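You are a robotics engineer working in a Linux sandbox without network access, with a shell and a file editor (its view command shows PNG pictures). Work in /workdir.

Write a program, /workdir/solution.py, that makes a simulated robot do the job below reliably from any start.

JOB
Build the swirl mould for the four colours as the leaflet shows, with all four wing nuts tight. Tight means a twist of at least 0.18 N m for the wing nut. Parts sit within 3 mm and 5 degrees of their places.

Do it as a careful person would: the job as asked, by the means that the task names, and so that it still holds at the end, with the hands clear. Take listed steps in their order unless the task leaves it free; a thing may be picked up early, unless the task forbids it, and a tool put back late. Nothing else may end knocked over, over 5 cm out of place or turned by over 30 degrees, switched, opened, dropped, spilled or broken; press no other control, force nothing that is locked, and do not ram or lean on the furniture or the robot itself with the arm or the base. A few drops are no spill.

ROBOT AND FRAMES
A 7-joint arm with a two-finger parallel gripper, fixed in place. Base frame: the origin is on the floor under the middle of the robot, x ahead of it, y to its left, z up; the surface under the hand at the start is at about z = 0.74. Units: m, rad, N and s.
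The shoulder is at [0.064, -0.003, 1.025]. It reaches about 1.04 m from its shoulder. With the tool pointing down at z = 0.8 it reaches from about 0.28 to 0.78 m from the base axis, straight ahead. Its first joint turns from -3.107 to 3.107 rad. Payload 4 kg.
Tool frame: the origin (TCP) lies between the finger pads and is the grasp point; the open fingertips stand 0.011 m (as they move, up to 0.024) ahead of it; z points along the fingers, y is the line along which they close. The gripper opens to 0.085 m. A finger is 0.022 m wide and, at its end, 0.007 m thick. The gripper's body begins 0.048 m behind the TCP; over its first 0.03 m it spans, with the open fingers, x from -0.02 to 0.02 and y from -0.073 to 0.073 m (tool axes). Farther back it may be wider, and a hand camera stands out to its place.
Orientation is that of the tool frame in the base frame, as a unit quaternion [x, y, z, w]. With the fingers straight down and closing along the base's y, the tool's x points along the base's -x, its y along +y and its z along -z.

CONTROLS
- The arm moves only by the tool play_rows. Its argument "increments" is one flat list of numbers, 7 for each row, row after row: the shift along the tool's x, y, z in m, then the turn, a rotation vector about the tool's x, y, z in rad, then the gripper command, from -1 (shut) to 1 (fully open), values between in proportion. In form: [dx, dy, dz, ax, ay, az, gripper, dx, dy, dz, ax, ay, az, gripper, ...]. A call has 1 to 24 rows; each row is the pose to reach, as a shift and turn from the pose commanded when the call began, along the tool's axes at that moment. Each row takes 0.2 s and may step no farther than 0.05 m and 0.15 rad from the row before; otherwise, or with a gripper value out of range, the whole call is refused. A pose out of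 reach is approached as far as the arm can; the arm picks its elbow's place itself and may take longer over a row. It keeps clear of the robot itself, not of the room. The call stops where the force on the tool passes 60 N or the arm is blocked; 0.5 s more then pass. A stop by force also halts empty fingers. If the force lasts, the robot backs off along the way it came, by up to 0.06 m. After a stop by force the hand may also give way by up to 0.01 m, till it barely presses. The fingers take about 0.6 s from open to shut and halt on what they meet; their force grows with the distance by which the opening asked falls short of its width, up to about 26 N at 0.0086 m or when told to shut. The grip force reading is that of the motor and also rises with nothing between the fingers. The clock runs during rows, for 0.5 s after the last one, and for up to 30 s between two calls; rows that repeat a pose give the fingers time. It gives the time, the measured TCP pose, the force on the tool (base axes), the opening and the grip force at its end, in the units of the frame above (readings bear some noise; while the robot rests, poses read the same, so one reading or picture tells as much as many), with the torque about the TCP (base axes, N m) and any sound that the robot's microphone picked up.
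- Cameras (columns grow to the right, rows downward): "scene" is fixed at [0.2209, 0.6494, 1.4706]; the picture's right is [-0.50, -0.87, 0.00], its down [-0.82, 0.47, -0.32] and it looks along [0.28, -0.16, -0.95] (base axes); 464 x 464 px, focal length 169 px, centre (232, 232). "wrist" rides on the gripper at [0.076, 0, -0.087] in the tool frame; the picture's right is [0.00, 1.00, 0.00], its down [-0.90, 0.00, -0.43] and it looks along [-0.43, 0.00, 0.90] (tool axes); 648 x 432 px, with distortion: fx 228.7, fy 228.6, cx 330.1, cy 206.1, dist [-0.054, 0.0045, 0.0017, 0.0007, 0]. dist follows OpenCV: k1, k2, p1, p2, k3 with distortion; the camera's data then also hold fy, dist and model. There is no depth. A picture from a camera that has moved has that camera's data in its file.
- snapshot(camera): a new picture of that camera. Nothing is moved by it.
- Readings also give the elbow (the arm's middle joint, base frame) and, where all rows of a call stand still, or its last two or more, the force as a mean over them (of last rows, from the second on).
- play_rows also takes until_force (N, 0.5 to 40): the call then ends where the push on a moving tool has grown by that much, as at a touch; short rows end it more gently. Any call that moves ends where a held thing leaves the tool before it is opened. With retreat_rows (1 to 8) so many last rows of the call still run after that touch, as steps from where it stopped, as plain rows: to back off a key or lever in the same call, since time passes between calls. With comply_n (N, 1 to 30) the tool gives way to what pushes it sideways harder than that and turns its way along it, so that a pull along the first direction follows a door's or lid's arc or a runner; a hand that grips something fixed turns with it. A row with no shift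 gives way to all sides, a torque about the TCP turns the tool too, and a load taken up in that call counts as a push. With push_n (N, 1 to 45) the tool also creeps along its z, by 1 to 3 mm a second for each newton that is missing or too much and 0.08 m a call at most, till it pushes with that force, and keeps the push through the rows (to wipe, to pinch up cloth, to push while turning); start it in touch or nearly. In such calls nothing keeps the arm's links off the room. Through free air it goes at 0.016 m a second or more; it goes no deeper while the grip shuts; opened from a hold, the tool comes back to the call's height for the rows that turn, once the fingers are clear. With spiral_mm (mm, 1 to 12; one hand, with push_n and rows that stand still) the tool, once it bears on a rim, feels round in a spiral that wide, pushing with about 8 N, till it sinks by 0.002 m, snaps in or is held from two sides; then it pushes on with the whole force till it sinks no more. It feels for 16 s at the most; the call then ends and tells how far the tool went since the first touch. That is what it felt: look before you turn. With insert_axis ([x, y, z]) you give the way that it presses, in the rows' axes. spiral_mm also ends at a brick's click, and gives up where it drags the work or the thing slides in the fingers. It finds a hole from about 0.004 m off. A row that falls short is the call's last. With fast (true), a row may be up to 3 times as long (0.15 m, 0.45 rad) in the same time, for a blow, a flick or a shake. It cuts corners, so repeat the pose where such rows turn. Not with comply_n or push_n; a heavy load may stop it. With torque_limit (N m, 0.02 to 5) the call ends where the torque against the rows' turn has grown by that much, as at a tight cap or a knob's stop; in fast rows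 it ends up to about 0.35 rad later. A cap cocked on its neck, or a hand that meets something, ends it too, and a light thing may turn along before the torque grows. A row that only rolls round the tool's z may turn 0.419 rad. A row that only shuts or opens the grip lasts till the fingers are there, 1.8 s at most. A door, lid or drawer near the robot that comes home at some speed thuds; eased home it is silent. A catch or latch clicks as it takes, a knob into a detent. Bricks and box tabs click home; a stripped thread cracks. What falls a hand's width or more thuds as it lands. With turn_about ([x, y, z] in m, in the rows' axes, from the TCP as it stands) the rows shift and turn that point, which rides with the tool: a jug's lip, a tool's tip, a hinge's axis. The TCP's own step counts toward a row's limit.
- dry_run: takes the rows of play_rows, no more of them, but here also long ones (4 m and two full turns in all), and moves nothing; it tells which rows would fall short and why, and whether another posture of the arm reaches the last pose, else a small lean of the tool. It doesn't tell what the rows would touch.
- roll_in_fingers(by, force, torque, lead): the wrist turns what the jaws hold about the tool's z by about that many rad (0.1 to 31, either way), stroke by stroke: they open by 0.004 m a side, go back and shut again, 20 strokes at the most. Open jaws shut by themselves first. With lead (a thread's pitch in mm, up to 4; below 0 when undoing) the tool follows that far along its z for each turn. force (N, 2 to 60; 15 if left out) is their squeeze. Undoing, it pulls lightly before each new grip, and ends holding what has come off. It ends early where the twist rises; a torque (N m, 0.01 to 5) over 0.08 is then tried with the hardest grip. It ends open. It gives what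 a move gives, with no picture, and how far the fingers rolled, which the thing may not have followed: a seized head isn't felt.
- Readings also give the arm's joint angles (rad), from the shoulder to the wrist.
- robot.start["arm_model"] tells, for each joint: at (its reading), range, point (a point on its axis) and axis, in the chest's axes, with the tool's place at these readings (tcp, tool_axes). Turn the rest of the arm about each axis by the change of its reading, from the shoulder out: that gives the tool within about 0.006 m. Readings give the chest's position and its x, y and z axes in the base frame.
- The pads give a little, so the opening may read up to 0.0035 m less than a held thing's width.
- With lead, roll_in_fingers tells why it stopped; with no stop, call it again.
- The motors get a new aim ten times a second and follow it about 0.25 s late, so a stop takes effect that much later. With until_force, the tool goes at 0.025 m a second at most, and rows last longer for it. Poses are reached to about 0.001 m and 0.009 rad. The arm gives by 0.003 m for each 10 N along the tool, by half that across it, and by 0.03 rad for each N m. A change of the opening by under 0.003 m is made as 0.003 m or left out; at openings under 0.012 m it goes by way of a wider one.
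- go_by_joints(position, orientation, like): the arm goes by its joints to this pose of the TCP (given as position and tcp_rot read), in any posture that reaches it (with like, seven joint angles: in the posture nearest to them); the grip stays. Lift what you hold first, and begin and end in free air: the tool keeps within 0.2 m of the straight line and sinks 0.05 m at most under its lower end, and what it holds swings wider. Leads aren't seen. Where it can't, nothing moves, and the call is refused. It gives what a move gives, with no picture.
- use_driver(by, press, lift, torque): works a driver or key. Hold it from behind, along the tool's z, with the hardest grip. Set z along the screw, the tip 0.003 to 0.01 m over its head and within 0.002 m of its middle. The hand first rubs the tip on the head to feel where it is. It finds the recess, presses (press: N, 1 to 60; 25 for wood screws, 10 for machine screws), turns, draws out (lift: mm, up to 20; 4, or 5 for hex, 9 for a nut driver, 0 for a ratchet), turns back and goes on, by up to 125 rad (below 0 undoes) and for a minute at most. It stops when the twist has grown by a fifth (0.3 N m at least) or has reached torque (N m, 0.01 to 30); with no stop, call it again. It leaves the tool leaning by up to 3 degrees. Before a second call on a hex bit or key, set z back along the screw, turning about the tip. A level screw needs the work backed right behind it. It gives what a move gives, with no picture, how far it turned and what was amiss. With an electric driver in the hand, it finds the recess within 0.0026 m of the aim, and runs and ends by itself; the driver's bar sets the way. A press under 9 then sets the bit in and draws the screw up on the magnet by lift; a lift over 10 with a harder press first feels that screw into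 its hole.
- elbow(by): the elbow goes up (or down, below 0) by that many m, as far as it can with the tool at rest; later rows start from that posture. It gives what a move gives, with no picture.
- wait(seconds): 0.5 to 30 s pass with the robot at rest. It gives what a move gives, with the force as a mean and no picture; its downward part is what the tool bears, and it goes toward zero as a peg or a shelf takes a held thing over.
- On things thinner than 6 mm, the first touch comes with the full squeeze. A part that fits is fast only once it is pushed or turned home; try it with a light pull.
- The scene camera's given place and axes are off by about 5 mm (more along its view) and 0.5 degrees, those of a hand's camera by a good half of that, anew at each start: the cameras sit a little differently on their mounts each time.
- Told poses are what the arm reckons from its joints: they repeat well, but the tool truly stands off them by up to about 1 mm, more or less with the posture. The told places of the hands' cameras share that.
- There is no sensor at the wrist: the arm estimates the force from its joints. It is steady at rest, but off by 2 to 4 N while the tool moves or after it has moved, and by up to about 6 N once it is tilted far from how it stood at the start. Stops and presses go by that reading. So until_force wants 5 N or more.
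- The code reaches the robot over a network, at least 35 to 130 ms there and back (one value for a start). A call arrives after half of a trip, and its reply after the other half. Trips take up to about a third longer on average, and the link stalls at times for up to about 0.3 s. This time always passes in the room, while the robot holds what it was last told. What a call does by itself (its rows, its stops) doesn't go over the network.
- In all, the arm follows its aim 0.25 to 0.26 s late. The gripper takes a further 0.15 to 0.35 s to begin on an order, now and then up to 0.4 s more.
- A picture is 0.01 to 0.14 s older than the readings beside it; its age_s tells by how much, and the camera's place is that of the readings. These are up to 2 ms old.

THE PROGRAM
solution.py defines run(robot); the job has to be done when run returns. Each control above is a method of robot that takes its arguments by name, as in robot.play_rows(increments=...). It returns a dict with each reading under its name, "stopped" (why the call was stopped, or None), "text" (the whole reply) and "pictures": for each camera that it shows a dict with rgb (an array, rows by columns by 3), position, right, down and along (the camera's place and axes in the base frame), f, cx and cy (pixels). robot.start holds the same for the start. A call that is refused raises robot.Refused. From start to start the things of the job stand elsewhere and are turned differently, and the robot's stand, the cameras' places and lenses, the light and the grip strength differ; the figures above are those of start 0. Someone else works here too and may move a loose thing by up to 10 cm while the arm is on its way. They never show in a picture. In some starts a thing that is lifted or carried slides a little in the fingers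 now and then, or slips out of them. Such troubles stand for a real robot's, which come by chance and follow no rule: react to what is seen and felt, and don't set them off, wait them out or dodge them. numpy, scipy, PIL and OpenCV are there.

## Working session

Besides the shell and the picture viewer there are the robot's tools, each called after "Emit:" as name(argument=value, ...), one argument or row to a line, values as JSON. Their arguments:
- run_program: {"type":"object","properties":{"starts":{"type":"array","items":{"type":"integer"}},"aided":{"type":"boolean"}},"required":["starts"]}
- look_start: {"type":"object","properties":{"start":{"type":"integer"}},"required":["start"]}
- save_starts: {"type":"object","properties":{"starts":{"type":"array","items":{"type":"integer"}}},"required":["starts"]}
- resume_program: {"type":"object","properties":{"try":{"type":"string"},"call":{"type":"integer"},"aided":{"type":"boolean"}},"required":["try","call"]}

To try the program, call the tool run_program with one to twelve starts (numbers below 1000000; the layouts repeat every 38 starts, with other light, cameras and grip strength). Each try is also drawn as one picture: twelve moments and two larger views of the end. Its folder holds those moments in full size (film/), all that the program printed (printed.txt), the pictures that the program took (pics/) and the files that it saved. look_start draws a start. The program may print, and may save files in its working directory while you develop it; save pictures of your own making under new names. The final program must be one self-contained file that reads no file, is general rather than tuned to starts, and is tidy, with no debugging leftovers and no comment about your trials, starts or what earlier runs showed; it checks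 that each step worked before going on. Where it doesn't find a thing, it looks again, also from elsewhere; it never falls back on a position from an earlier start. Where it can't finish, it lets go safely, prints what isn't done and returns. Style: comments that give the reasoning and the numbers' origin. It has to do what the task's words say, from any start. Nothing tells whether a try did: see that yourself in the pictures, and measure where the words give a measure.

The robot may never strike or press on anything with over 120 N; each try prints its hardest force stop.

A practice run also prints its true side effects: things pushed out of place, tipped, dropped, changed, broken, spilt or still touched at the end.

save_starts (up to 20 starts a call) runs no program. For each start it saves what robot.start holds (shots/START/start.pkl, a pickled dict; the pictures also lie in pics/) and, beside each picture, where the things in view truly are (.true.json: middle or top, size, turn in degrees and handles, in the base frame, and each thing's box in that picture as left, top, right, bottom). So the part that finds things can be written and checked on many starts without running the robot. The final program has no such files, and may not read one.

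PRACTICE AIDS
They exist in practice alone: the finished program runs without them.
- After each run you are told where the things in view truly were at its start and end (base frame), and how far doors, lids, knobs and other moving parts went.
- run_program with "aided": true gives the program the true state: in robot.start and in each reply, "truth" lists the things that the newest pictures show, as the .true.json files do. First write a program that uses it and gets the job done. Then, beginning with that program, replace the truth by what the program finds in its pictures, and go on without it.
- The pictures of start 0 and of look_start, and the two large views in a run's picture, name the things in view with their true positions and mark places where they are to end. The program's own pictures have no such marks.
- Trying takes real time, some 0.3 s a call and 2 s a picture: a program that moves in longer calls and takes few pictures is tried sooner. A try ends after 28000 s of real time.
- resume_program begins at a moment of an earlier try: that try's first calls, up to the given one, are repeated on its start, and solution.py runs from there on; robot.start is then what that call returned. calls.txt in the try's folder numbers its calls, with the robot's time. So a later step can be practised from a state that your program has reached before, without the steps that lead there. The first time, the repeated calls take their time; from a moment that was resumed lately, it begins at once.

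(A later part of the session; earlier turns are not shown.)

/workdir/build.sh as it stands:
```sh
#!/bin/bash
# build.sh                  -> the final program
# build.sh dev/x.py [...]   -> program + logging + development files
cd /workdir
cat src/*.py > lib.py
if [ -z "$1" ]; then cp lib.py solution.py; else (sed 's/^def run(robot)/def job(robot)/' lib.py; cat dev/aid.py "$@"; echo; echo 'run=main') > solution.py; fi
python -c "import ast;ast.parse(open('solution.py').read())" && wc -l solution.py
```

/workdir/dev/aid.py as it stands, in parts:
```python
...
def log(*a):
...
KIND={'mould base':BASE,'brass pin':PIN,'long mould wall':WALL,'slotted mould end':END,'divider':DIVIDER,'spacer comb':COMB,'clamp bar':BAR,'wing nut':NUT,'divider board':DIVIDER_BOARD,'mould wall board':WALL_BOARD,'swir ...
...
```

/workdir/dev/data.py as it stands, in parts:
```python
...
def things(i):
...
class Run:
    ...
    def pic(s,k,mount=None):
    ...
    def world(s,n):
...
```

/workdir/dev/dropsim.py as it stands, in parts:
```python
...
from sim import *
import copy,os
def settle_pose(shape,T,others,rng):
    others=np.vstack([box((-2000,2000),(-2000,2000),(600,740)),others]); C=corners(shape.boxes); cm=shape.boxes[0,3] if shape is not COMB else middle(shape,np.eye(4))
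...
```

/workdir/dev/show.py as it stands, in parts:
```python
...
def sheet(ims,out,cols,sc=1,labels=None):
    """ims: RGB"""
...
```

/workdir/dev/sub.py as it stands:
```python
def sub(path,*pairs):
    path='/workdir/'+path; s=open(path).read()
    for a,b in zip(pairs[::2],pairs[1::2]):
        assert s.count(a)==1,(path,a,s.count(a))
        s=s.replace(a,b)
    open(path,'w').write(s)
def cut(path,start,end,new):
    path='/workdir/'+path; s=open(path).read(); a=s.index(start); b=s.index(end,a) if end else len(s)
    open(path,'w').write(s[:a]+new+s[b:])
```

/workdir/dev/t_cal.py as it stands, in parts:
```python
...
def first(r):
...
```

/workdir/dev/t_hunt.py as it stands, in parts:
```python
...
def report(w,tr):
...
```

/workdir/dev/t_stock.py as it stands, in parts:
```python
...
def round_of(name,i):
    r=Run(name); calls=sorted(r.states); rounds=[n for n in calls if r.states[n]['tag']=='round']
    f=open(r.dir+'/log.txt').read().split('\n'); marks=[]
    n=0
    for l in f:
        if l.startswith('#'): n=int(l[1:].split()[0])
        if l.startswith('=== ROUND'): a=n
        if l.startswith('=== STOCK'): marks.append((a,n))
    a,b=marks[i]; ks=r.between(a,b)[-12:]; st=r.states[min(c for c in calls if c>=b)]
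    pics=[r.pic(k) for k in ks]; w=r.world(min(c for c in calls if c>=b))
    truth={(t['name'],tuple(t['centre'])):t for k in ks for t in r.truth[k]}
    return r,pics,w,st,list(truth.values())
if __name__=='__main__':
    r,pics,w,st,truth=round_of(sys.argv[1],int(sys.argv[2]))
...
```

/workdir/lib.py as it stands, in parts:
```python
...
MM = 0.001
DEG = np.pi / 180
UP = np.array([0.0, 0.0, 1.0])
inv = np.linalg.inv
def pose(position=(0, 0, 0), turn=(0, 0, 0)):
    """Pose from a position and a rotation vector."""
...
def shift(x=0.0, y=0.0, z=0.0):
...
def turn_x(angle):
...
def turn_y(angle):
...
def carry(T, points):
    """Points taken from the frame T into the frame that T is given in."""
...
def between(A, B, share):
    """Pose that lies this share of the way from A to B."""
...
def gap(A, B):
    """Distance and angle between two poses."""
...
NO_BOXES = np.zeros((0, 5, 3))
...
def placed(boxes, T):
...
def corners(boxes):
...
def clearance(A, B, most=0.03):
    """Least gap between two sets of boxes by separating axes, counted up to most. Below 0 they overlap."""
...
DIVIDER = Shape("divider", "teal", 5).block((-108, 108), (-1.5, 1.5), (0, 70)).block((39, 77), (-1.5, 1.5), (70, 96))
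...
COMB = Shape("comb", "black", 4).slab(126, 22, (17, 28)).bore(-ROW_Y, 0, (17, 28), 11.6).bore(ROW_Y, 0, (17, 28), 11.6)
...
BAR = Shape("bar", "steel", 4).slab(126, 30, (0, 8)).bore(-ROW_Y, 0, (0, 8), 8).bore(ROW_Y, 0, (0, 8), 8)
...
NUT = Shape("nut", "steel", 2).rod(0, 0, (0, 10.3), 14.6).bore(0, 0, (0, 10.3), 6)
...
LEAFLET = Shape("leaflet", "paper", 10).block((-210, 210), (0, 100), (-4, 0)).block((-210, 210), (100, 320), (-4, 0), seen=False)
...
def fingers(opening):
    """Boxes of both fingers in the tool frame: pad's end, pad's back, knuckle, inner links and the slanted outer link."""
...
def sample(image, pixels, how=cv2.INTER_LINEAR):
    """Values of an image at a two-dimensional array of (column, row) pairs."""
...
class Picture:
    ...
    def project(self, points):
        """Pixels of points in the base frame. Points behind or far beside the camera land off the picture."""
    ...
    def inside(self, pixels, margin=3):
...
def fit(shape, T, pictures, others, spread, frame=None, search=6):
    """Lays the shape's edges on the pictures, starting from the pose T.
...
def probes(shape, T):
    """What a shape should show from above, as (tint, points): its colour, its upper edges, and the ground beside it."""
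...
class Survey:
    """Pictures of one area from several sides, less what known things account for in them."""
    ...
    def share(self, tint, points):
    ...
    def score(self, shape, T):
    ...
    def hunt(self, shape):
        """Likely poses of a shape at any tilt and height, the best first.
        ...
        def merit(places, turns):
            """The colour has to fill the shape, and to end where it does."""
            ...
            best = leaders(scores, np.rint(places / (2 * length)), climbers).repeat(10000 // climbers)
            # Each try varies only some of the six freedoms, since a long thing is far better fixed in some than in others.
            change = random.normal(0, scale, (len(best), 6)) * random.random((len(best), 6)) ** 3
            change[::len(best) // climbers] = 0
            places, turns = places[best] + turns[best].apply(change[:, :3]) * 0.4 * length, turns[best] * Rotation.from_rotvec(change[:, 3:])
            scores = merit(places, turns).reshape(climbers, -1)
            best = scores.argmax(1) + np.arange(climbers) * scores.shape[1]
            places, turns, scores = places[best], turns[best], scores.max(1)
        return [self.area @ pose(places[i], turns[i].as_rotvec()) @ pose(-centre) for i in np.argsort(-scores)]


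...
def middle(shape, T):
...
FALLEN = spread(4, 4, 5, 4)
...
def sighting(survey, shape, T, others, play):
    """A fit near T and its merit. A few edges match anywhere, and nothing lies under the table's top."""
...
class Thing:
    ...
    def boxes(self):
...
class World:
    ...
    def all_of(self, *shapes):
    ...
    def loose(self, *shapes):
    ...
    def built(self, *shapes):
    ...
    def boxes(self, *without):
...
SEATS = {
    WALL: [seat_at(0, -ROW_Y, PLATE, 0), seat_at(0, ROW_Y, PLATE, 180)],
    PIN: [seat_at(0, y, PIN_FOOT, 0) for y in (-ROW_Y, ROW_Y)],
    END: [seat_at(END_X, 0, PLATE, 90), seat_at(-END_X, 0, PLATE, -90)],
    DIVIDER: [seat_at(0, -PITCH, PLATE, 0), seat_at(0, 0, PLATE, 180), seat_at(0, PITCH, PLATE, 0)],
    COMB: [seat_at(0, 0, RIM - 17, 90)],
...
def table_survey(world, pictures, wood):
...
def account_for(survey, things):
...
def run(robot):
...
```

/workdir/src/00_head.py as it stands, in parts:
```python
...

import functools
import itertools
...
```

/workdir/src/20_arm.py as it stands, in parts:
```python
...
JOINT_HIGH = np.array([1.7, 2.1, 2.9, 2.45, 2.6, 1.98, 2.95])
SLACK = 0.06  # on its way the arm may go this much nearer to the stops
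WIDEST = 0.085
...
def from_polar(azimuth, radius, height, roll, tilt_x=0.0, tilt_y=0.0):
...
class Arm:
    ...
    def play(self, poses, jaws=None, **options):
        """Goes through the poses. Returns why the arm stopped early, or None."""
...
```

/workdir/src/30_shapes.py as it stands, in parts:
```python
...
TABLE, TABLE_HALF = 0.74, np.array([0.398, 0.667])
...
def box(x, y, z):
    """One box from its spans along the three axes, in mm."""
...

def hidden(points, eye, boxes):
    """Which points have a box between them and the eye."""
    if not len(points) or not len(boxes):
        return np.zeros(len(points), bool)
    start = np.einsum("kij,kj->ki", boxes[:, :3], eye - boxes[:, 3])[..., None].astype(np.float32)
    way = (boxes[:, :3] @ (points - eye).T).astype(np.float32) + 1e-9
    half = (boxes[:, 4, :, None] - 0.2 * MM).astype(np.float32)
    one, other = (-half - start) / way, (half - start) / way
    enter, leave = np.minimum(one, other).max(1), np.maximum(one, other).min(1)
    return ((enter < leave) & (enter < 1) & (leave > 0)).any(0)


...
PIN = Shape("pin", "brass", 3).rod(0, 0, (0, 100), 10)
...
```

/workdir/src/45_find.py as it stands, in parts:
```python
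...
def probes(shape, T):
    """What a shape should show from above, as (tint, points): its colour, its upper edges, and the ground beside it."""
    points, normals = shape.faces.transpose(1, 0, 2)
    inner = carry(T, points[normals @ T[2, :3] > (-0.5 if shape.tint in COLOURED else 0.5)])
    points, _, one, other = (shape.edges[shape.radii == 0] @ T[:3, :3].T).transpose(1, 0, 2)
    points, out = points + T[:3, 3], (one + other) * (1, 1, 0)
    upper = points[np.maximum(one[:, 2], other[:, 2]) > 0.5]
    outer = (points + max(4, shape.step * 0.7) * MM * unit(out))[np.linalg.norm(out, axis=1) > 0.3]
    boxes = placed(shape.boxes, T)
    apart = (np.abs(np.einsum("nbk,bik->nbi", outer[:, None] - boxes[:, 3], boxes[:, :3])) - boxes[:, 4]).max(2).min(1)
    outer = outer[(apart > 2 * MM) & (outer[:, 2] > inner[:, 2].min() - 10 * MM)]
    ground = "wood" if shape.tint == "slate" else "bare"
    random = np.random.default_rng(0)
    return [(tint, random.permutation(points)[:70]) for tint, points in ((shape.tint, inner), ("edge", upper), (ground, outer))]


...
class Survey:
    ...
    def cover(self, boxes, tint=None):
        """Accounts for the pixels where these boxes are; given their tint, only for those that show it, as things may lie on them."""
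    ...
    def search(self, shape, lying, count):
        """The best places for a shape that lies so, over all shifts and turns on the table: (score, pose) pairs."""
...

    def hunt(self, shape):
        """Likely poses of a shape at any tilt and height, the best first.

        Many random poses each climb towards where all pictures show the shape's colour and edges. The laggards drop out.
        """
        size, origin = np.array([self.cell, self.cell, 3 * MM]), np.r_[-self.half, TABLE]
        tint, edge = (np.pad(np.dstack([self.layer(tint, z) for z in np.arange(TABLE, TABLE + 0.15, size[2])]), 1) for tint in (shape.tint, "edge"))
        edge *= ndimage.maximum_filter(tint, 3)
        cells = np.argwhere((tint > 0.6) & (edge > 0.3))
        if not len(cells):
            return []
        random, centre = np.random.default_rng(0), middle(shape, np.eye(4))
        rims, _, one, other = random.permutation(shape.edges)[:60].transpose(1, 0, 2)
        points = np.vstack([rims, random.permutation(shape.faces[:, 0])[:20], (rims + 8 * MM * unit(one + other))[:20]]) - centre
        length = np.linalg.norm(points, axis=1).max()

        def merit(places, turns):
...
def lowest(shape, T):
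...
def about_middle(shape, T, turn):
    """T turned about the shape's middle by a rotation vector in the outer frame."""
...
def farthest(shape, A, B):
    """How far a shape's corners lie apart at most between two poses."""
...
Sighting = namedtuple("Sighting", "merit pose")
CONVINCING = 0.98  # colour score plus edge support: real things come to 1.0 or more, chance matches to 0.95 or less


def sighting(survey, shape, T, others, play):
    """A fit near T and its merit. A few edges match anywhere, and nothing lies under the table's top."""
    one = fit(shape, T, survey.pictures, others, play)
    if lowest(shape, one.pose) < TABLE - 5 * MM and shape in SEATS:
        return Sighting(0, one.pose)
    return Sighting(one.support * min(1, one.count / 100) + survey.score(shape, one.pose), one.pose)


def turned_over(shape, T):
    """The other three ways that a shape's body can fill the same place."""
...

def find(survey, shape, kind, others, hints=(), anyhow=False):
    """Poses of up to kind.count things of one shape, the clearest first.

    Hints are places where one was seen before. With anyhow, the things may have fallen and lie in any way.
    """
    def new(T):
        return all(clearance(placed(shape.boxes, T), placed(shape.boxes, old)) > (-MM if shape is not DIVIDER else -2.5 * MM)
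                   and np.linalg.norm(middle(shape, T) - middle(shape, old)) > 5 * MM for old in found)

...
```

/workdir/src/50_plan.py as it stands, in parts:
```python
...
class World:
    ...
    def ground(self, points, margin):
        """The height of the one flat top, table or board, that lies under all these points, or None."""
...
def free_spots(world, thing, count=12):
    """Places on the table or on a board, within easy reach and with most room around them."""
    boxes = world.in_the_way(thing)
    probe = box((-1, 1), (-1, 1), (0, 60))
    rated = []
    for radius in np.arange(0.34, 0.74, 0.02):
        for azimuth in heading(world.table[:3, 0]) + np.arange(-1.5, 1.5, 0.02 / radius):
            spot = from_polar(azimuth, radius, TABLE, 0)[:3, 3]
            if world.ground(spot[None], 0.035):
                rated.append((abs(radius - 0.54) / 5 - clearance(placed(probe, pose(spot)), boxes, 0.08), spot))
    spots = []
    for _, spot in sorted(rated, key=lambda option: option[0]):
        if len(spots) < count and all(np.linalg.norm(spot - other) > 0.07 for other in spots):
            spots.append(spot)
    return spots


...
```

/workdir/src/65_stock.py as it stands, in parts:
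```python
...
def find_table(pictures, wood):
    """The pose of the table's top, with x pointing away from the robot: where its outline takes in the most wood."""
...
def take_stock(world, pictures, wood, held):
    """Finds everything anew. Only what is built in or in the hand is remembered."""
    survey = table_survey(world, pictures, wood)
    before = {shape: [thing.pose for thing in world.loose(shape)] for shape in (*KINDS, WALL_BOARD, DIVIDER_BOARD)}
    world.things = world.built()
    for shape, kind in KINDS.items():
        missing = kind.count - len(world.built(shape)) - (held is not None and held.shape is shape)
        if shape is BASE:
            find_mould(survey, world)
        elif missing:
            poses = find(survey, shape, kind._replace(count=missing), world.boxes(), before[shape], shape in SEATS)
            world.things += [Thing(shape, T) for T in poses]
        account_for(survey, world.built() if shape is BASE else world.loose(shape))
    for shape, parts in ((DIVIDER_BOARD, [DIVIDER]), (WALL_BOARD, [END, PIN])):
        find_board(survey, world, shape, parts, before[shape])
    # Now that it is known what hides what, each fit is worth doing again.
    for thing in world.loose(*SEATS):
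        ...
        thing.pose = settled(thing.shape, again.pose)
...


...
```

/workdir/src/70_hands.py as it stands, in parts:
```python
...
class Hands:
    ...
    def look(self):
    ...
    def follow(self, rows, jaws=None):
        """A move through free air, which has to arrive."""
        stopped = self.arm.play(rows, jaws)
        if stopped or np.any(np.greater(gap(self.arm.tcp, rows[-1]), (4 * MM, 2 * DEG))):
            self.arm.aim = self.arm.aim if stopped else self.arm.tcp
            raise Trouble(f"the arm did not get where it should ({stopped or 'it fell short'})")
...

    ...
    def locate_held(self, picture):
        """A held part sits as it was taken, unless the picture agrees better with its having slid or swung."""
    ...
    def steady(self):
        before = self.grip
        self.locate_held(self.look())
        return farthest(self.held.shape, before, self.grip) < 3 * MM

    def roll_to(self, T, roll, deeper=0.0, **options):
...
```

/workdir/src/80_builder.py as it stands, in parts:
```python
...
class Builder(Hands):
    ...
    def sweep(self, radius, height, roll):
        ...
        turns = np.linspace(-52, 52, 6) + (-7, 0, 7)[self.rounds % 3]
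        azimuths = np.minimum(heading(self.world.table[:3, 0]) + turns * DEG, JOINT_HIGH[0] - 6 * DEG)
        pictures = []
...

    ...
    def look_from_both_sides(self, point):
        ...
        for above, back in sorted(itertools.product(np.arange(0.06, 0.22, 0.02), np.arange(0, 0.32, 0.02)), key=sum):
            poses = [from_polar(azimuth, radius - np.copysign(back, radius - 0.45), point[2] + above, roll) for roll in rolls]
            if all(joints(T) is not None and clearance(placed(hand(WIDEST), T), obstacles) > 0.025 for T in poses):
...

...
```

```bash
cd /workdir/dev; cat > tmp2.py <<'EOF'
from t_stock import *
r,pics,w,st,truth=round_of('026_start58',1)
for t in truth:
    if t['name']=='divider': print(t)
for t in w.all_of(DIVIDER): print(middle(DIVIDER,t.pose))
c=np.array([0.478,0.414,0.832])
L=sorted(pics,key=lambda p:np.linalg.norm(p.project(c)-p.centre))[:6]
sheet([p.rgb for p in L],'/workdir/v.png',3,0.7)
EOF
OMP_NUM_THREADS=1 python tmp2.py
```

```text
{'name': 'divider', 'centre': [0.55, 0.434, 0.809], 'size': [0.216, 0.003, 0.096], 'yaw': -137.0, 'tilt': 90, 'foot_top_z': [0.74, 0.878]}
{'name': 'divider', 'centre': [0.674, 0.039, 0.796], 'size': [0.216, 0.003, 0.096], 'yaw': -133.0, 'tilt': 0, 'foot_top_z': [0.748, 0.844]}
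{'name': 'divider', 'centre': [0.702, 0.013, 0.796], 'size': [0.216, 0.003, 0.096], 'yaw': 47.0, 'tilt': 0, 'foot_top_z': [0.748, 0.844]}
[0.674 0.039 0.796]
[0.701 0.013 0.796]
```

View /workdir/v.png

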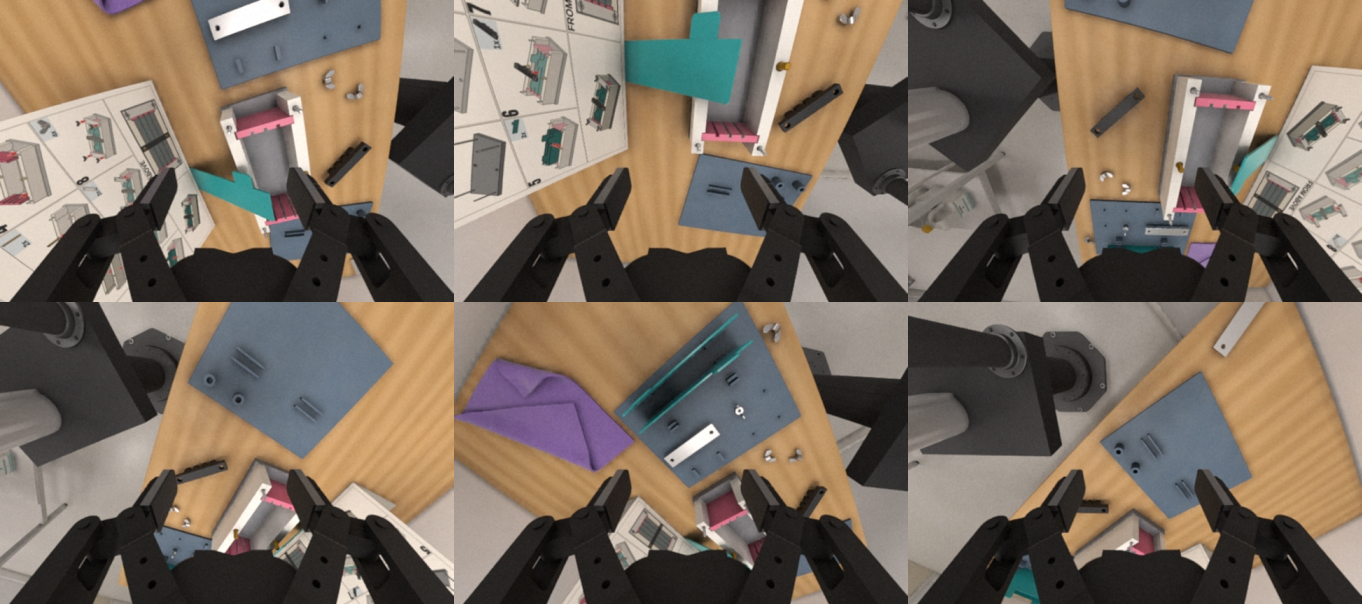

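```bash
cd /workdir/dev; cat > tmp2.py <<'EOF'
from t_stock import *
r,pics,w,st,truth=round_of('026_start58',1)
c=np.array([0.55,0.434,0.809])
s=table_survey(w,pics,st['wood']); account_for(s,w.all_of(LEAFLET)); account_for(s,w.built())
others=w.boxes(*w.loose(DIVIDER,COMB,NUT,BAR))
for sg in (1,-1):
  for fl in (90,-90):
    T=pose(c,(0,0,-137*DEG))@turn_y(sg*39.5*DEG)@turn_x(fl*DEG)@shift(z=-0.048)
    x=sighting(s,DIVIDER,T,others,FALLEN); f=fit(DIVIDER,T,pics,others,FALLEN); print(sg,fl,round(x.merit,2),round(f.support,2),f.count,round(s.score(DIVIDER,f.pose),2),[round(s.share(t,p).mean(),2) for t,p in probes(DIVIDER,f.pose)])
t0=time.time(); H=s.hunt(DIVIDER); print(time.time()-t0)
for T in H:
    m=middle(DIVIDER,T)
    if np.linalg.norm(m-c)<0.15: x=sighting(s,DIVIDER,T,others,FALLEN); print(np.round((m-c)/MM),np.round(T[:3,0],2),np.round(T[:3,2],2),round(x.merit,2))
EOF
OMP_NUM_THREADS=1 python tmp2.py
```

```text
1 90 0 0.12 283 0.27 [np.float32(0.44), np.float32(0.17), np.float32(0.19)]
1 -90 0.44 0.15 333 0.29 [np.float32(0.48), np.float32(0.17), np.float32(0.23)]
-1 90 0.63 0.28 537 0.36 [np.float32(0.48), np.float32(0.27), np.float32(0.31)]
-1 -90 1.15 0.68 530 0.46 [np.float32(0.62), np.float32(0.42), np.float32(0.35)]
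2.7209346294403076
[-70.  -8. -26.] [ 0.77 -0.64  0.02] [ 0.25  0.27 -0.93] 0.52
[-77.  -5. -31.] [ 0.79 -0.57  0.24] [ 0.34  0.08 -0.94] 0.54
[-77.  -1. -24.] [ 0.72 -0.66  0.21] [ 0.21 -0.08 -0.97] 0.56
[-79.  -3. -18.] [ 0.78 -0.57  0.25] [-0.25  0.07  0.97] 0
```

```bash
cd /workdir/dev; cat >> tmp2.py <<'EOF'
T=fit(DIVIDER,pose(c,(0,0,-137*DEG))@turn_y(-39.5*DEG)@turn_x(-90*DEG)@shift(z=-0.048),pics,others,FALLEN).pose
P=probes(DIVIDER,T)[0][1]; ims=[]
for p,im in zip(pics,s.images['teal']):
    v=sample(im,p.project(P[None]))[0]; seen=np.maximum(v[:,1],v[:,2]<P[:,2]); print(p.k,v[:,0].mean().round(2),seen.mean().round(2))
    if seen.mean()>0.1:
        a=(np.dstack([im[...,0],im[...,1]*0.4,im[...,1]*0.4])*160+p.rgb*0.4).astype(np.uint8).copy()
        for u in p.project(P): cv2.circle(a,(int(u[0]),int(u[1])),1,(255,255,0),-1)
        ims.append(a)
sheet(ims,'/workdir/v.png',3,0.7)
EOF
sed -i 's/^t0=time.time(); H=s.hunt(DIVIDER).*/H=[]/; s/^for sg in (1,-1)/for sg in ()/' tmp2.py; OMP_NUM_THREADS=1 python tmp2.py
```

```text
Traceback (most recent call last):
  File "/workdir/dev/tmp2.py", line 16, in <module>
    for p,im in zip(pics,s.images['teal']):
                         ~~~~~~~~^^^^^^^^
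KeyError: 'teal'
```

View /workdir/v.png

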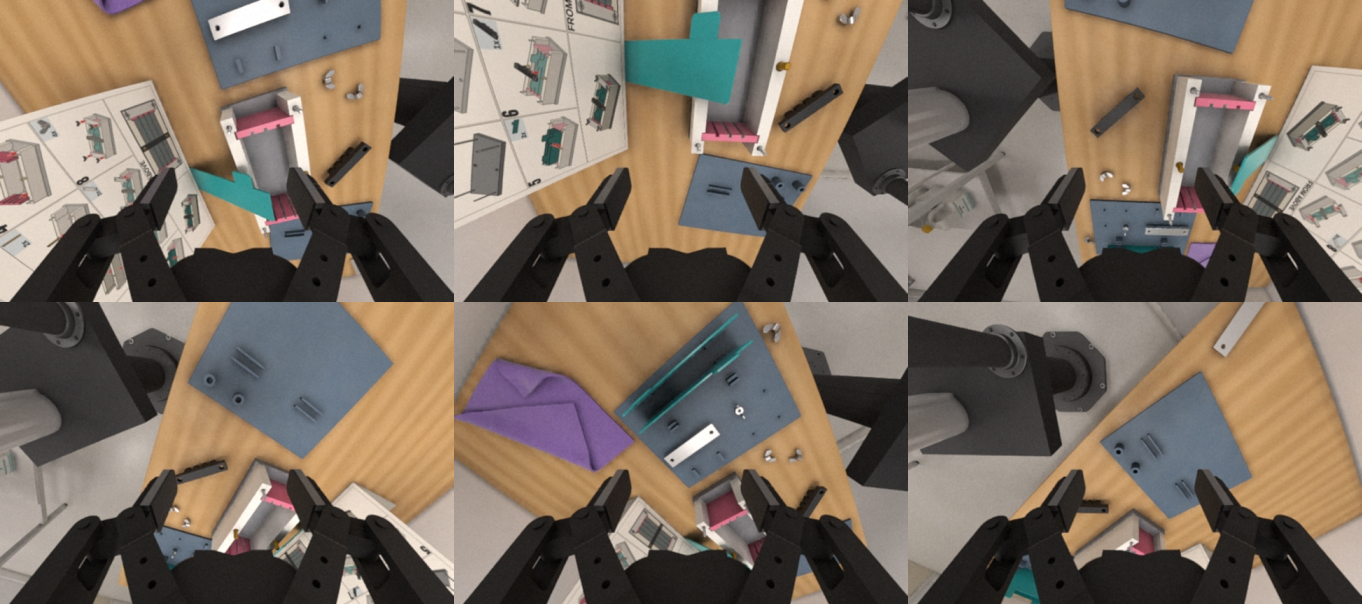

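```bash
cd /workdir/dev; sed -i 's/; ims=\[\]$/; ims=[]; s.share("teal",P)/' tmp2.py; OMP_NUM_THREADS=1 python tmp2.py
```

```text
92 0.0 0.0
93 0.0 0.0
94 0.23 0.5
95 0.22 0.49
96 0.0 0.0
97 0.0 0.0
98 0.0 0.0
99 0.0 0.0
100 0.73 0.93
101 0.72 0.93
102 0.0 0.0
103 0.0 0.0
```

View /workdir/v.png

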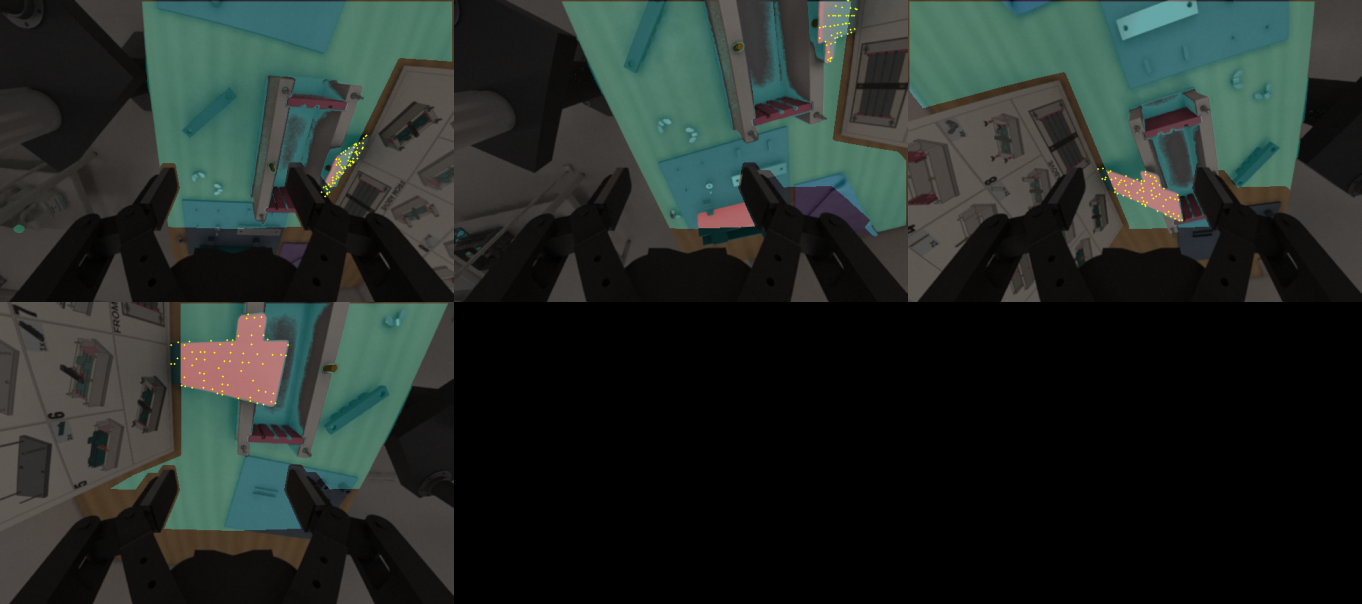

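```bash
cd /workdir/dev; cat > tmp.py <<'EOF'
from sub import *
cut('src/45_find.py','def find(survey, shape, kind',None,'''def find(survey, shape, kind, others, hints=()):
    """Poses of up to kind.count things of one shape, the clearest first. Hints are places where one was seen before."""
    def new(T):
        return all(clearance(placed(shape.boxes, T), placed(shape.boxes, old)) > (-MM if shape is not DIVIDER else -2.5 * MM)
                   and np.linalg.norm(middle(shape, T) - middle(shape, old)) > 5 * MM for old in found)

    def best_with(poses, play):
        sightings.extend(sighting(survey, shape, T, others, play) for T in poses)
        return max((seen for seen in sightings if new(seen.pose)), key=lambda seen: seen.merit, default=Sighting(0, None))

    guesses = [guess for T in kind.poses for guess in survey.search(shape, T, 6 * kind.count)]
    guesses = [T for _, T in sorted(guesses, key=lambda guess: -guess[0])]
    found, sightings = [], []
    best_with(hints, kind.spread)
    # One thing gives rise to many guesses, so they are tried a few at a time, and weeded after each find.
    for _ in range(kind.count + 1):
        best = best_with([about_middle(shape, T, turn * UP) for T in guesses[:4] for turn in (0, np.pi)], kind.spread)
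        if shape in SEATS:
            if best.merit < CLEAR:  # it may have fallen, and lie in any way
                rest = copy.deepcopy(survey)
                rest.cover(np.vstack([NO_BOXES] + [placed(shape.boxes, T) for T in found]), shape.tint)
                best = best_with(rest.hunt(shape), FALLEN)
            best = best_with([best.pose, *turned_over(shape, best.pose)] if best.merit else [], FALLEN)
        found += [best.pose] if best.merit > CONVINCING else []
        guesses = [T for T in guesses[4:] if new(T)]
        if len(found) == kind.count:
            break
    return found


''')
sub('src/45_find.py','''CONVINCING = 0.98  # colour score plus edge support: real things come to 1.0 or more, chance matches to 0.95 or less
''','''# Colour score plus edge support. Real things come to 1.0 or more, mostly to 1.3; chance matches to 0.95 or less.
CONVINCING, CLEAR = 0.98, 1.25
''','''    def hunt(self, shape):
        """Likely poses of a shape at any tilt and height, the best first.
''','''    def without(self, boxes, tint):
        rest = copy.copy(self)
        rest.open, rest.tops = copy.deepcopy((self.open, self.tops))
        rest.cover(boxes, tint)
        return rest

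    def hunt(self, shape):
        """Likely poses of a shape at any tilt and height, the best first.
''','''                rest = copy.deepcopy(survey)
                rest.cover(np.vstack([NO_BOXES] + [placed(shape.boxes, T) for T in found]), shape.tint)
''','''                rest = survey.without(np.vstack([NO_BOXES] + [placed(shape.boxes, T) for T in found]), shape.tint)
''','TABLE + 0.15, size[2]','TABLE + 0.18, size[2]')
sub('src/00_head.py','import functools','import copy\nimport functools')
sub('src/65_stock.py','before[shape], shape in SEATS)','before[shape])')
sub('src/70_hands.py','''        before = self.grip
        self.locate_held(self.look())
        return farthest(self.held.shape, before, self.grip) < 3 * MM
''','''        """Whether no corner of the held part has been pushed up in the fingers. Sideways, its guides may well move it."""
        before = self.arm.tcp @ self.grip
        self.locate_held(self.look())
        return (corners(self.held.boxes) - corners(placed(self.held.shape.boxes, before)))[:, 2].max() < 3 * MM
''','''        stopped = self.arm.play(rows, jaws)
        if stopped or np.any(np.greater(gap(self.arm.tcp, rows[-1]), (4 * MM, 2 * DEG))):
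''','''        def short():
            return np.any(np.greater(gap(self.arm.tcp, rows[-1]), (4 * MM, 2 * DEG)))

        # After a long way the arm may still lag when the call ends.
        stopped = self.arm.play(rows, jaws) or short() and self.arm.play(rows[-1:] * 3)
        if stopped or short():
''')
sub('src/50_plan.py','''            if world.ground(spot[None], 0.035):''','''            if azimuth < LEFTMOST and world.ground(spot[None], 0.035):''')
sub('src/20_arm.py','''SLACK = 0.06''','''LEFTMOST = JOINT_HIGH[0] - 0.1
SLACK = 0.06''')
sub('src/80_builder.py','JOINT_HIGH[0] - 6 * DEG)','LEFTMOST)',
'''            poses = [from_polar(azimuth, radius - np.copysign''','''            poses = [from_polar(min(azimuth, LEFTMOST), radius - np.copysign''')
EOF
python tmp.py; cd ..; ./build.sh dev/full.py; cd dev; cat t_lab.py; cat > t_rounds.py <<'EOF'
# take_stock on every logged round: t_rounds.py run[:i,j] ...
from t_stock import *
from t_hunt import report,centre
import glob,os
MER=[]
_find=lib.find
def spy(survey,shape,kind,others,hints=()):
    o=_find(survey,shape,kind,others,hints)
    if shape in SEATS: MER.append(shape.name[0]+' '.join(f'{sighting(survey,shape,T,others,kind.spread).merit*100:.0f}' for T in o))
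    return o
lib.find=spy
def rounds(name):
    n=0; marks=[]
    for l in open(f'/workdir/runs/{name}/log.txt'):
        if l.startswith('#'): n=int(l[1:].split()[0])
        if l.startswith('=== ROUND'): a=n
        if l.startswith('=== STOCK'): marks.append((a,n))
    return marks
def one(a):
    name,i=a; r=Run(name); A,B=rounds(name)[i]; ks=[k for k in r.between(A,B) if k>1]; pics=[r.pic(k) for k in ks]
    later=min(c for c in r.states if c>=B); st=r.states[later]
    if A in r.states and len(r.states[A]['world']['things'])>1: w=r.world(A); h=r.states[A]['held']; held=None if h is None else w.things[h]
    else: w=r.world(later); w.things=[w.base]; held=None
    if held: return f'{name} {i} held'
    w.table=find_table(pics,st['wood']); tr=[]
    for t in [t for k in ks[::-1] for t in r.truth[k] if t['name'] in KIND]:
        if not any(t['name']==u['name'] and np.linalg.norm(np.subtract(t['centre'],u['centre']))<0.004 for u in tr): tr.append(t)
    MER.clear(); t0=time.time(); take_stock(w,pics,st['wood'],None)
    return f"{name[:3]}_{name[9:]}:{i} {time.time()-t0:.0f}s [{report(w,tr)}] {' '.join(MER)}"
if __name__=='__main__':
    from multiprocessing import Pool
    L=[]
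    for a in sys.argv[1:]:
        n,_,ii=a.partition(':'); n=n.replace('_','_start'); L+=[(n,i) for i in ([int(x) for x in ii.split(',')] if ii else range(len(rounds(n))))]
    with Pool(2) as p:
        for o in p.imap(one,L): print(o,flush=True)
EOF
OMP_NUM_THREADS=1 timeout 570 python t_rounds.py 026_58:0,1 026_59:0,1 026_61:0,2 026_62:0,1,2,3,4,5
```

```text
2400 solution.py
from data import *
import re,ast
def cases(name):
    r=Run(name); L=open(r.dir+'/log.txt').read().split('\n'); out=[]; n=0; rnd=None
    for i,l in enumerate(L):
        if l.startswith('#'): n=int(l[1:].split()[0])
        if l.startswith('=== ROUND'): rnd=n
        m=re.match(r'=== DROPPED (\w+) (\[.*?\]) tilt (\d+) found (\d+)',l)
        if m:
            ks=r.between(rnd,n); close=[k for k in (ks[-1]+1,ks[-1]+2) if k in r.meta]
            out.append(dict(run=r,name=name,shape=SHAPES[m[1]],centre=np.array(ast.literal_eval(m[2])),tilt=int(m[3]),found=int(m[4]),round=rnd,ks=ks,close=close))
    return out
def crop(p,c,h=70,sc=2.5):
    u=p.project(np.array([c]))[0].astype(int); im=np.pad(p.rgb,((h,h),(h,h),(0,0)))
    u=np.clip(u,0,(647,431)); return cv2.resize(im[u[1]:u[1]+2*h,u[0]:u[0]+2*h],None,fx=sc,fy=sc,interpolation=cv2.INTER_CUBIC)
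if __name__=='__main__':
    ims=[];lab=[]
    for s in sys.argv[1:]:
        for c in cases(s):
            if c['found']>2 and c['close']:
                ims.append(crop(c['run'].pic(c['close'][-1]),c['centre'],100,1.4)); lab.append(f"{s[-2:]} {c['shape'].name} {c['tilt']} f{c['found']}")
    sheet(ims,'/workdir/v.png',5,1,lab)
026_58:0 32s [] w156 156 d138 129 121 e132 132 p128 124 c140 b156 152 n153 146 146 142
026_58:1 30s [MISS divider@90, FALSE divider] d132 117 95 c140 b152 145 n151 150 150 145
026_59:0 33s [] w164 159 d148 130 124 e138 141 p132 129 c141 b165 158 n159 155 153 152
026_59:1 22s [] d153 143 128 e148 144 c143 b170 168 n158 156 152 153
026_61:0 36s [] w159 155 d134 131 114 e140 137 p124 127 c138 b159 159 n151 152 148 136
026_61:2 11s [] n143
026_62:0 37s [off pin 8mm 180/0] w155 149 d139 128 120 e132 131 p117 120 c138 b161 162 n155 156 141 142
026_62:1 41s [] w152 140 d141 119 119 e134 129 p116 110 c134 b164 157 n157 155 135 136
026_62:2 14s [] b155 n156 152 136 137
026_62:3 13s [] n134 135
026_62:4 17s [] n142 141
026_62:5 11s [] n138
```

```bash
cd /workdir/dev; cat > tmp2.py <<'EOF'
from t_stock import *
import inspect
r,pics,w,st,truth=round_of('026_start58',1)
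c=np.array([0.55,0.434,0.809])
s=table_survey(w,pics,st['wood']); account_for(s,w.all_of(LEAFLET)); account_for(s,w.built()); account_for(s,w.all_of(DIVIDER))
others=w.boxes(*w.loose(DIVIDER,COMB,NUT,BAR))
TT=fit(DIVIDER,pose(c,(0,0,-137*DEG))@turn_y(-39.5*DEG)@turn_x(-90*DEG)@shift(z=-0.048),pics,others,FALLEN).pose
import textwrap
src=textwrap.dedent(inspect.getsource(Survey.hunt)).replace("    return [self.area","    L=inv(self.area)@TT@pose(centre); print('true',merit(L[None,:3,3],Rotation.from_matrix(L[None,:3,:3])),np.sort(scores)[::-1][:12])\n    return [self.area")
exec(src)
H=hunt(s,DIVIDER)
for T in H[:14]:
    m=middle(DIVIDER,T); x=sighting(s,DIVIDER,T,others,FALLEN); print(np.round((m-c)/MM),np.round(T[:3,0],2),np.round(T[:3,2],2),round(x.merit,2))
print(TT[:3,0],TT[:3,2])
EOF
OMP_NUM_THREADS=1 python tmp2.py
```

```text
true [0.716] [0.887 0.886 0.881 0.877 0.866 0.866 0.859 0.847 0.844 0.843 0.842 0.839]
[-72. -10. -20.] [ 0.8  -0.6   0.02] [-0.08 -0.07  0.99] 0.68
[-37.  30. -19.] [0.99 0.12 0.01] [-0.   -0.05  1.  ] 0.52
[-78.  -5. -30.] [ 0.8  -0.56  0.24] [ 0.35  0.1  -0.93] 0.55
[-77.  -4. -30.] [ 0.79 -0.57  0.25] [ 0.35  0.08 -0.93] 0.54
[-77.  -4. -32.] [ 0.78 -0.58  0.22] [ 0.34  0.1  -0.94] 0
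[-66.  -5. -21.] [ 0.75 -0.66  0.02] [-0.06 -0.05  1.  ] 0.95
[-33.  24. -20.] [1.   0.08 0.  ] [ 0.01 -0.14  0.99] 0
[-84.  -2. -13.] [ 0.82 -0.56  0.15] [-0.19 -0.02  0.98] 0
[-15. -26.  17.] [-0.39  0.52 -0.76] [ 0.92  0.29 -0.27] 0
[-85.  -4.  -9.] [ 0.8  -0.56  0.2 ] [-0.27 -0.03  0.96] 0
[-82.  -2.  -6.] [ 0.77 -0.6   0.23] [-0.29  0.    0.96] 0
[-82.  -2. -11.] [ 0.8  -0.57  0.18] [-0.2   0.02  0.98] 0
[-19. -28.  18.] [-0.31  0.54 -0.78] [ 0.95  0.24 -0.21] 0.45
[-75.   3. -18.] [ 0.74 -0.63  0.23] [-0.22  0.1   0.97] 0
[-0.565 -0.533  0.63 ] [ 0.685 -0.729 -0.003]
```

```bash
cd /workdir/dev; cat > tmp.py <<'EOF'
from sub import *
sub('src/30_shapes.py','''def hidden(points, eye, boxes):''','''def apart(points, boxes):
    """About how far each point lies from the nearest box. Below 0 it is inside."""
    gaps = [(np.abs((points - centre) @ np.array(axes).T) - half).max(1) for *axes, centre, half in boxes]
    return np.min([np.ones(len(points)), *gaps], axis=0)


def hidden(points, eye, boxes):''')
sub('src/45_find.py','''    boxes = placed(shape.boxes, T)
    apart = (np.abs(np.einsum("nbk,bik->nbi", outer[:, None] - boxes[:, 3], boxes[:, :3])) - boxes[:, 4]).max(2).min(1)
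    outer = outer[(apart > 2 * MM) &''','''    outer = outer[(apart(outer, placed(shape.boxes, T)) > 2 * MM) &''',
'def hunt(self, shape):','def hunt(self, shape, others):','rest.hunt(shape)','rest.hunt(shape, others)',
'''        edge *= ndimage.maximum_filter(tint, 3)
''','''        # What a part hides seems to have its colour, but the part can't be inside something else.
        cells = np.argwhere(tint > 0.4)
        tint[tuple(cells[apart(carry(self.area, origin + (cells - 1) * size), others) < 0].T)] = 0
        edge *= ndimage.maximum_filter(tint, 3)
''',
'''    if lowest(shape, one.pose) < TABLE - 5 * MM and shape in SEATS:
        return Sighting(0, one.pose)
''','''    buried = np.mean(apart(carry(one.pose, shape.edges[:, 0]), others) < -2 * MM)
    if shape in SEATS and (lowest(shape, one.pose) < TABLE - 5 * MM or buried > 0.25 and shape is not PIN):
        return Sighting(0, one.pose)
''','nothing lies under the table\'s top."""','nothing lies inside the table or another thing."""')
EOF
python tmp.py; cd ..; ./build.sh dev/full.py; cd dev; sed -i 's/H=hunt(s,DIVIDER)/H=hunt(s,DIVIDER,others)/' tmp2.py; OMP_NUM_THREADS=1 python tmp2.py
```

```text
2408 solution.py
true [0.716] [0.809 0.804 0.789 0.788 0.788 0.786 0.782 0.782 0.776 0.775 0.773 0.771]
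[-29. -28.  17.] [-0.4   0.52 -0.76] [ 0.91  0.31 -0.27] 0.45
[ 39.  27. -22.] [-0.99 -0.14  0.01] [ 0.05 -0.28  0.96] 0.53
[ 12.  31. -14.] [-0.83 -0.53  0.19] [ 0.48 -0.5   0.72] 0.51
[-45.  -4.  25.] [ 0.49  0.35 -0.8 ] [-0.87  0.24 -0.42] 0.43
[-48. -16.  18.] [ 0.56  0.3  -0.77] [-0.66  0.73 -0.2 ] 0.48
[-7.  9.  5.] [ 0.71  0.43 -0.55] [-0.65  0.71 -0.27] 0.58
[-21. -10.  15.] [ 0.16  0.69 -0.71] [-0.9  -0.2  -0.39] 0.46
[-30. -11.  27.] [ 0.2   0.61 -0.77] [-0.3  -0.71 -0.64] 0.49
[ 31.  69. -23.] [-0.63 -0.78 -0.01] [ 0.26 -0.22  0.94] 0
[ 0.  6. -1.] [ 0.61  0.56 -0.57] [ 0.75 -0.64  0.17] 0.75
[  8. -14.   1.] [-0.99 -0.03 -0.11] [-0.07 -0.59  0.81] 0.53
[ 36.  23. -15.] [-1.   -0.07 -0.06] [-0.04 -0.21  0.98] 0.56
[ 35.  19. -20.] [-1.   -0.05  0.01] [ 0.02 -0.17  0.99] 0.5
[ 50.  42. -23.] [-0.83 -0.55  0.01] [ 0.19 -0.27  0.94] 0
[-0.565 -0.533  0.63 ] [ 0.685 -0.729 -0.003]
```

```bash
cd /workdir/dev; cat t_hunt2.py t_ref.py | head -60; cat > tmp3.py <<'EOF'
import lib,cv2,numpy as np
_l=lib.likeness
def likeness(colour,tint):
    if tint.startswith('rim '):
        t=np.float32(_l(colour,tint[4:])); k=np.ones((5,5),np.uint8)
        return cv2.blur(cv2.morphologyEx(t,cv2.MORPH_GRADIENT,np.ones((3,3),np.uint8)),(3,3))
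    return _l(colour,tint)
lib.likeness=likeness
EOF
sed -i 's/^exec(src)/import tmp3; src=src.replace("(shape.tint, \\"edge\\")","(shape.tint, \\"rim \\"+shape.tint)"); exec(src)/' tmp2.py;  OMP_NUM_THREADS=1 python tmp2.py
```

```text
from t_ref import *
REF=pickle.load(open('/workdir/data/ref.pkl','rb'))
def dist(shape,A,B):
    from scipy.spatial import cKDTree
    P=shape.edges[:,0]; return np.percentile(cKDTree(carry(A,P)).query(carry(B,P))[0],95)/MM
def one(a):
    c,r,w,pics,tr,wood,shape=stage(a); s=table_survey(w,pics,wood)
    for t in w.things:
        if 'board' not in t.shape.name: s.cover(t.boxes,None if t.shape is LEAFLET else t.shape.tint)
    t0=time.time(); H=s.hunt(shape); t1=time.time()-t0
    D=[dist(shape,T,REF[a]) for T in H]
    F=[fit(shape,T,pics,w.boxes(),spread(4,4,5,4)) for T in H]; t2=time.time()-t0-t1
    E=[dist(shape,f.pose,REF[a]) for f in F]; ok=[i for i,e in enumerate(E) if e<shape.step/2+2]
    b=int(np.argmax([f.support*(f.count>80)+s.score(shape,f.pose) for f in F]))
    return f"{a[0][-1:]}.{a[1]} {shape.name}@{c['tilt']} {t1:.1f}+{t2:.1f}s min {min(D):.0f} ok {len(ok)} {ok[:3]} best {b} e={E[b]:.0f} {F[b].support:.2f}+{s.score(shape,F[b].pose):.2f} ref {s.score(shape,REF[a]):.2f}"
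if __name__=='__main__':
    from multiprocessing import Pool
    L=[(f'025_start{a.split(".")[0]}',int(a.split('.')[1])) for a in sys.argv[1:]] or ODD
    with Pool(2) as p:
        for o in p.imap(one,L): print(o,flush=True)
from t_hunt import *
import os
def stage(a):
    c=cases(a[0])[a[1]]; r,w,pics,tr,wood=setup(c); shape=c['shape']
    nxt=min([n for n in r.states if n>c['round'] and r.states[n]['tag']=='back'],default=c['round']); w=r.world(nxt)
    w.things=[t for t in w.things if not(t.shape is shape and np.linalg.norm(centre(t)-c['centre'])<0.025) and min([np.linalg.norm(centre(t)-x['centre']) for x in tr if KIND[x['name']] is t.shape]+[9])<0.03]
    return c,r,w,pics,tr,wood,shape
def one(a):
    c,r,w,pics,tr,wood,shape=stage(a)
    t=min([x for x in tr if KIND[x['name']] is shape],key=lambda x:np.linalg.norm(c['centre']-x['centre']))
    F=[]
    for az in range(0,360,15):
      for ex in ((0,90) if shape in(BAR,PIN) else (0,)):
        R=pose(turn=t['tilt']*DEG*np.array([np.cos(az*DEG),np.sin(az*DEG),0]))
        R=turn_z((t['yaw']+ex)*DEG-heading(R[:3,0]))@R if shape is not PIN else R
        T=moved(R,c['centre']-middle(shape,R))
        F.append(fit(shape,T,pics,w.boxes(),spread(1,1,4,4)))
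    f=max(F,key=lambda f:f.support*(f.count>100)); f=fit(shape,f.pose,pics,w.boxes(),spread(2,2,2,2),search=4)
    return a,f.pose,f"{a[0][-1:]}.{a[1]} {shape.name} {t['tilt']} {np.degrees(np.arccos(f.pose[2,2])):.0f} s={f.support:.2f} {np.linalg.norm(middle(shape,f.pose)-c['centre'])/MM:.0f}mm"
ODD=[(f'025_start{a.split(".")[0]}',int(a.split('.')[1])) for a in '1.0 1.3 1.4 1.9 3.0 3.1 3.3 3.4 3.7 3.8 3.9 5.0 5.5 5.6 5.7 5.8 8.0 8.1 8.2 8.3 8.4 8.6 8.7 8.8'.split()]
if __name__=='__main__':
    from multiprocessing import Pool
    R={}
    with Pool(2) as p:
        for a,T,o in p.imap(one,ODD): R[a]=T; print(o,end=' | ',flush=True)
    pickle.dump(R,open('/workdir/data/ref.pkl','wb'))
true [0.681] [0.829 0.731 0.727 0.705 0.693 0.69  0.687 0.687 0.684 0.682 0.679 0.672]
[-22.  19.   0.] [-0.55 -0.55  0.63] [-0.71  0.71 -0.01] 1.0
[-15.  21.  13.] [-0.45 -0.59  0.67] [-0.89  0.33 -0.31] 0.57
[-14.  16.   0.] [-0.46 -0.63  0.62] [-0.85  0.52 -0.09] 0.6
[ 0. 29. -9.] [-0.49 -0.7   0.52] [-0.82  0.58  0.01] 0
[-18.   9.  10.] [-0.38 -0.64  0.67] [-0.84  0.54  0.04] 0.58
[ 37.  57. -37.] [-0.8  -0.6  -0.01] [ 0.46 -0.62  0.63] 0.53
[14. 13.  6.] [-0.93 -0.36 -0.05] [ 0.19 -0.59  0.79] 0.48
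[ 27.  66. -11.] [-0.51 -0.85 -0.13] [ 0.42 -0.38  0.82] 0.48
[18.  6. 17.] [ 0.91  0.26 -0.31] [-0.37  0.84 -0.39] 0.5
[ 8. 13.  3.] [-0.98 -0.21 -0.05] [-0.01 -0.17  0.99] 0.47
[ 33.  65. -20.] [-0.57 -0.82 -0.04] [ 0.41 -0.33  0.85] 0.47
[26. 26.  1.] [-0.72 -0.6   0.35] [-0.69  0.68 -0.24] 0.54
[15. 30. 63.] [-0.7  -0.71  0.04] [ 0.33 -0.38 -0.86] 0.37
[ 91. 107. -24.] [-0.85 -0.53  0.01] [-0.37  0.58 -0.73] 0.54
[-0.565 -0.533  0.63 ] [ 0.685 -0.729 -0.003]
```

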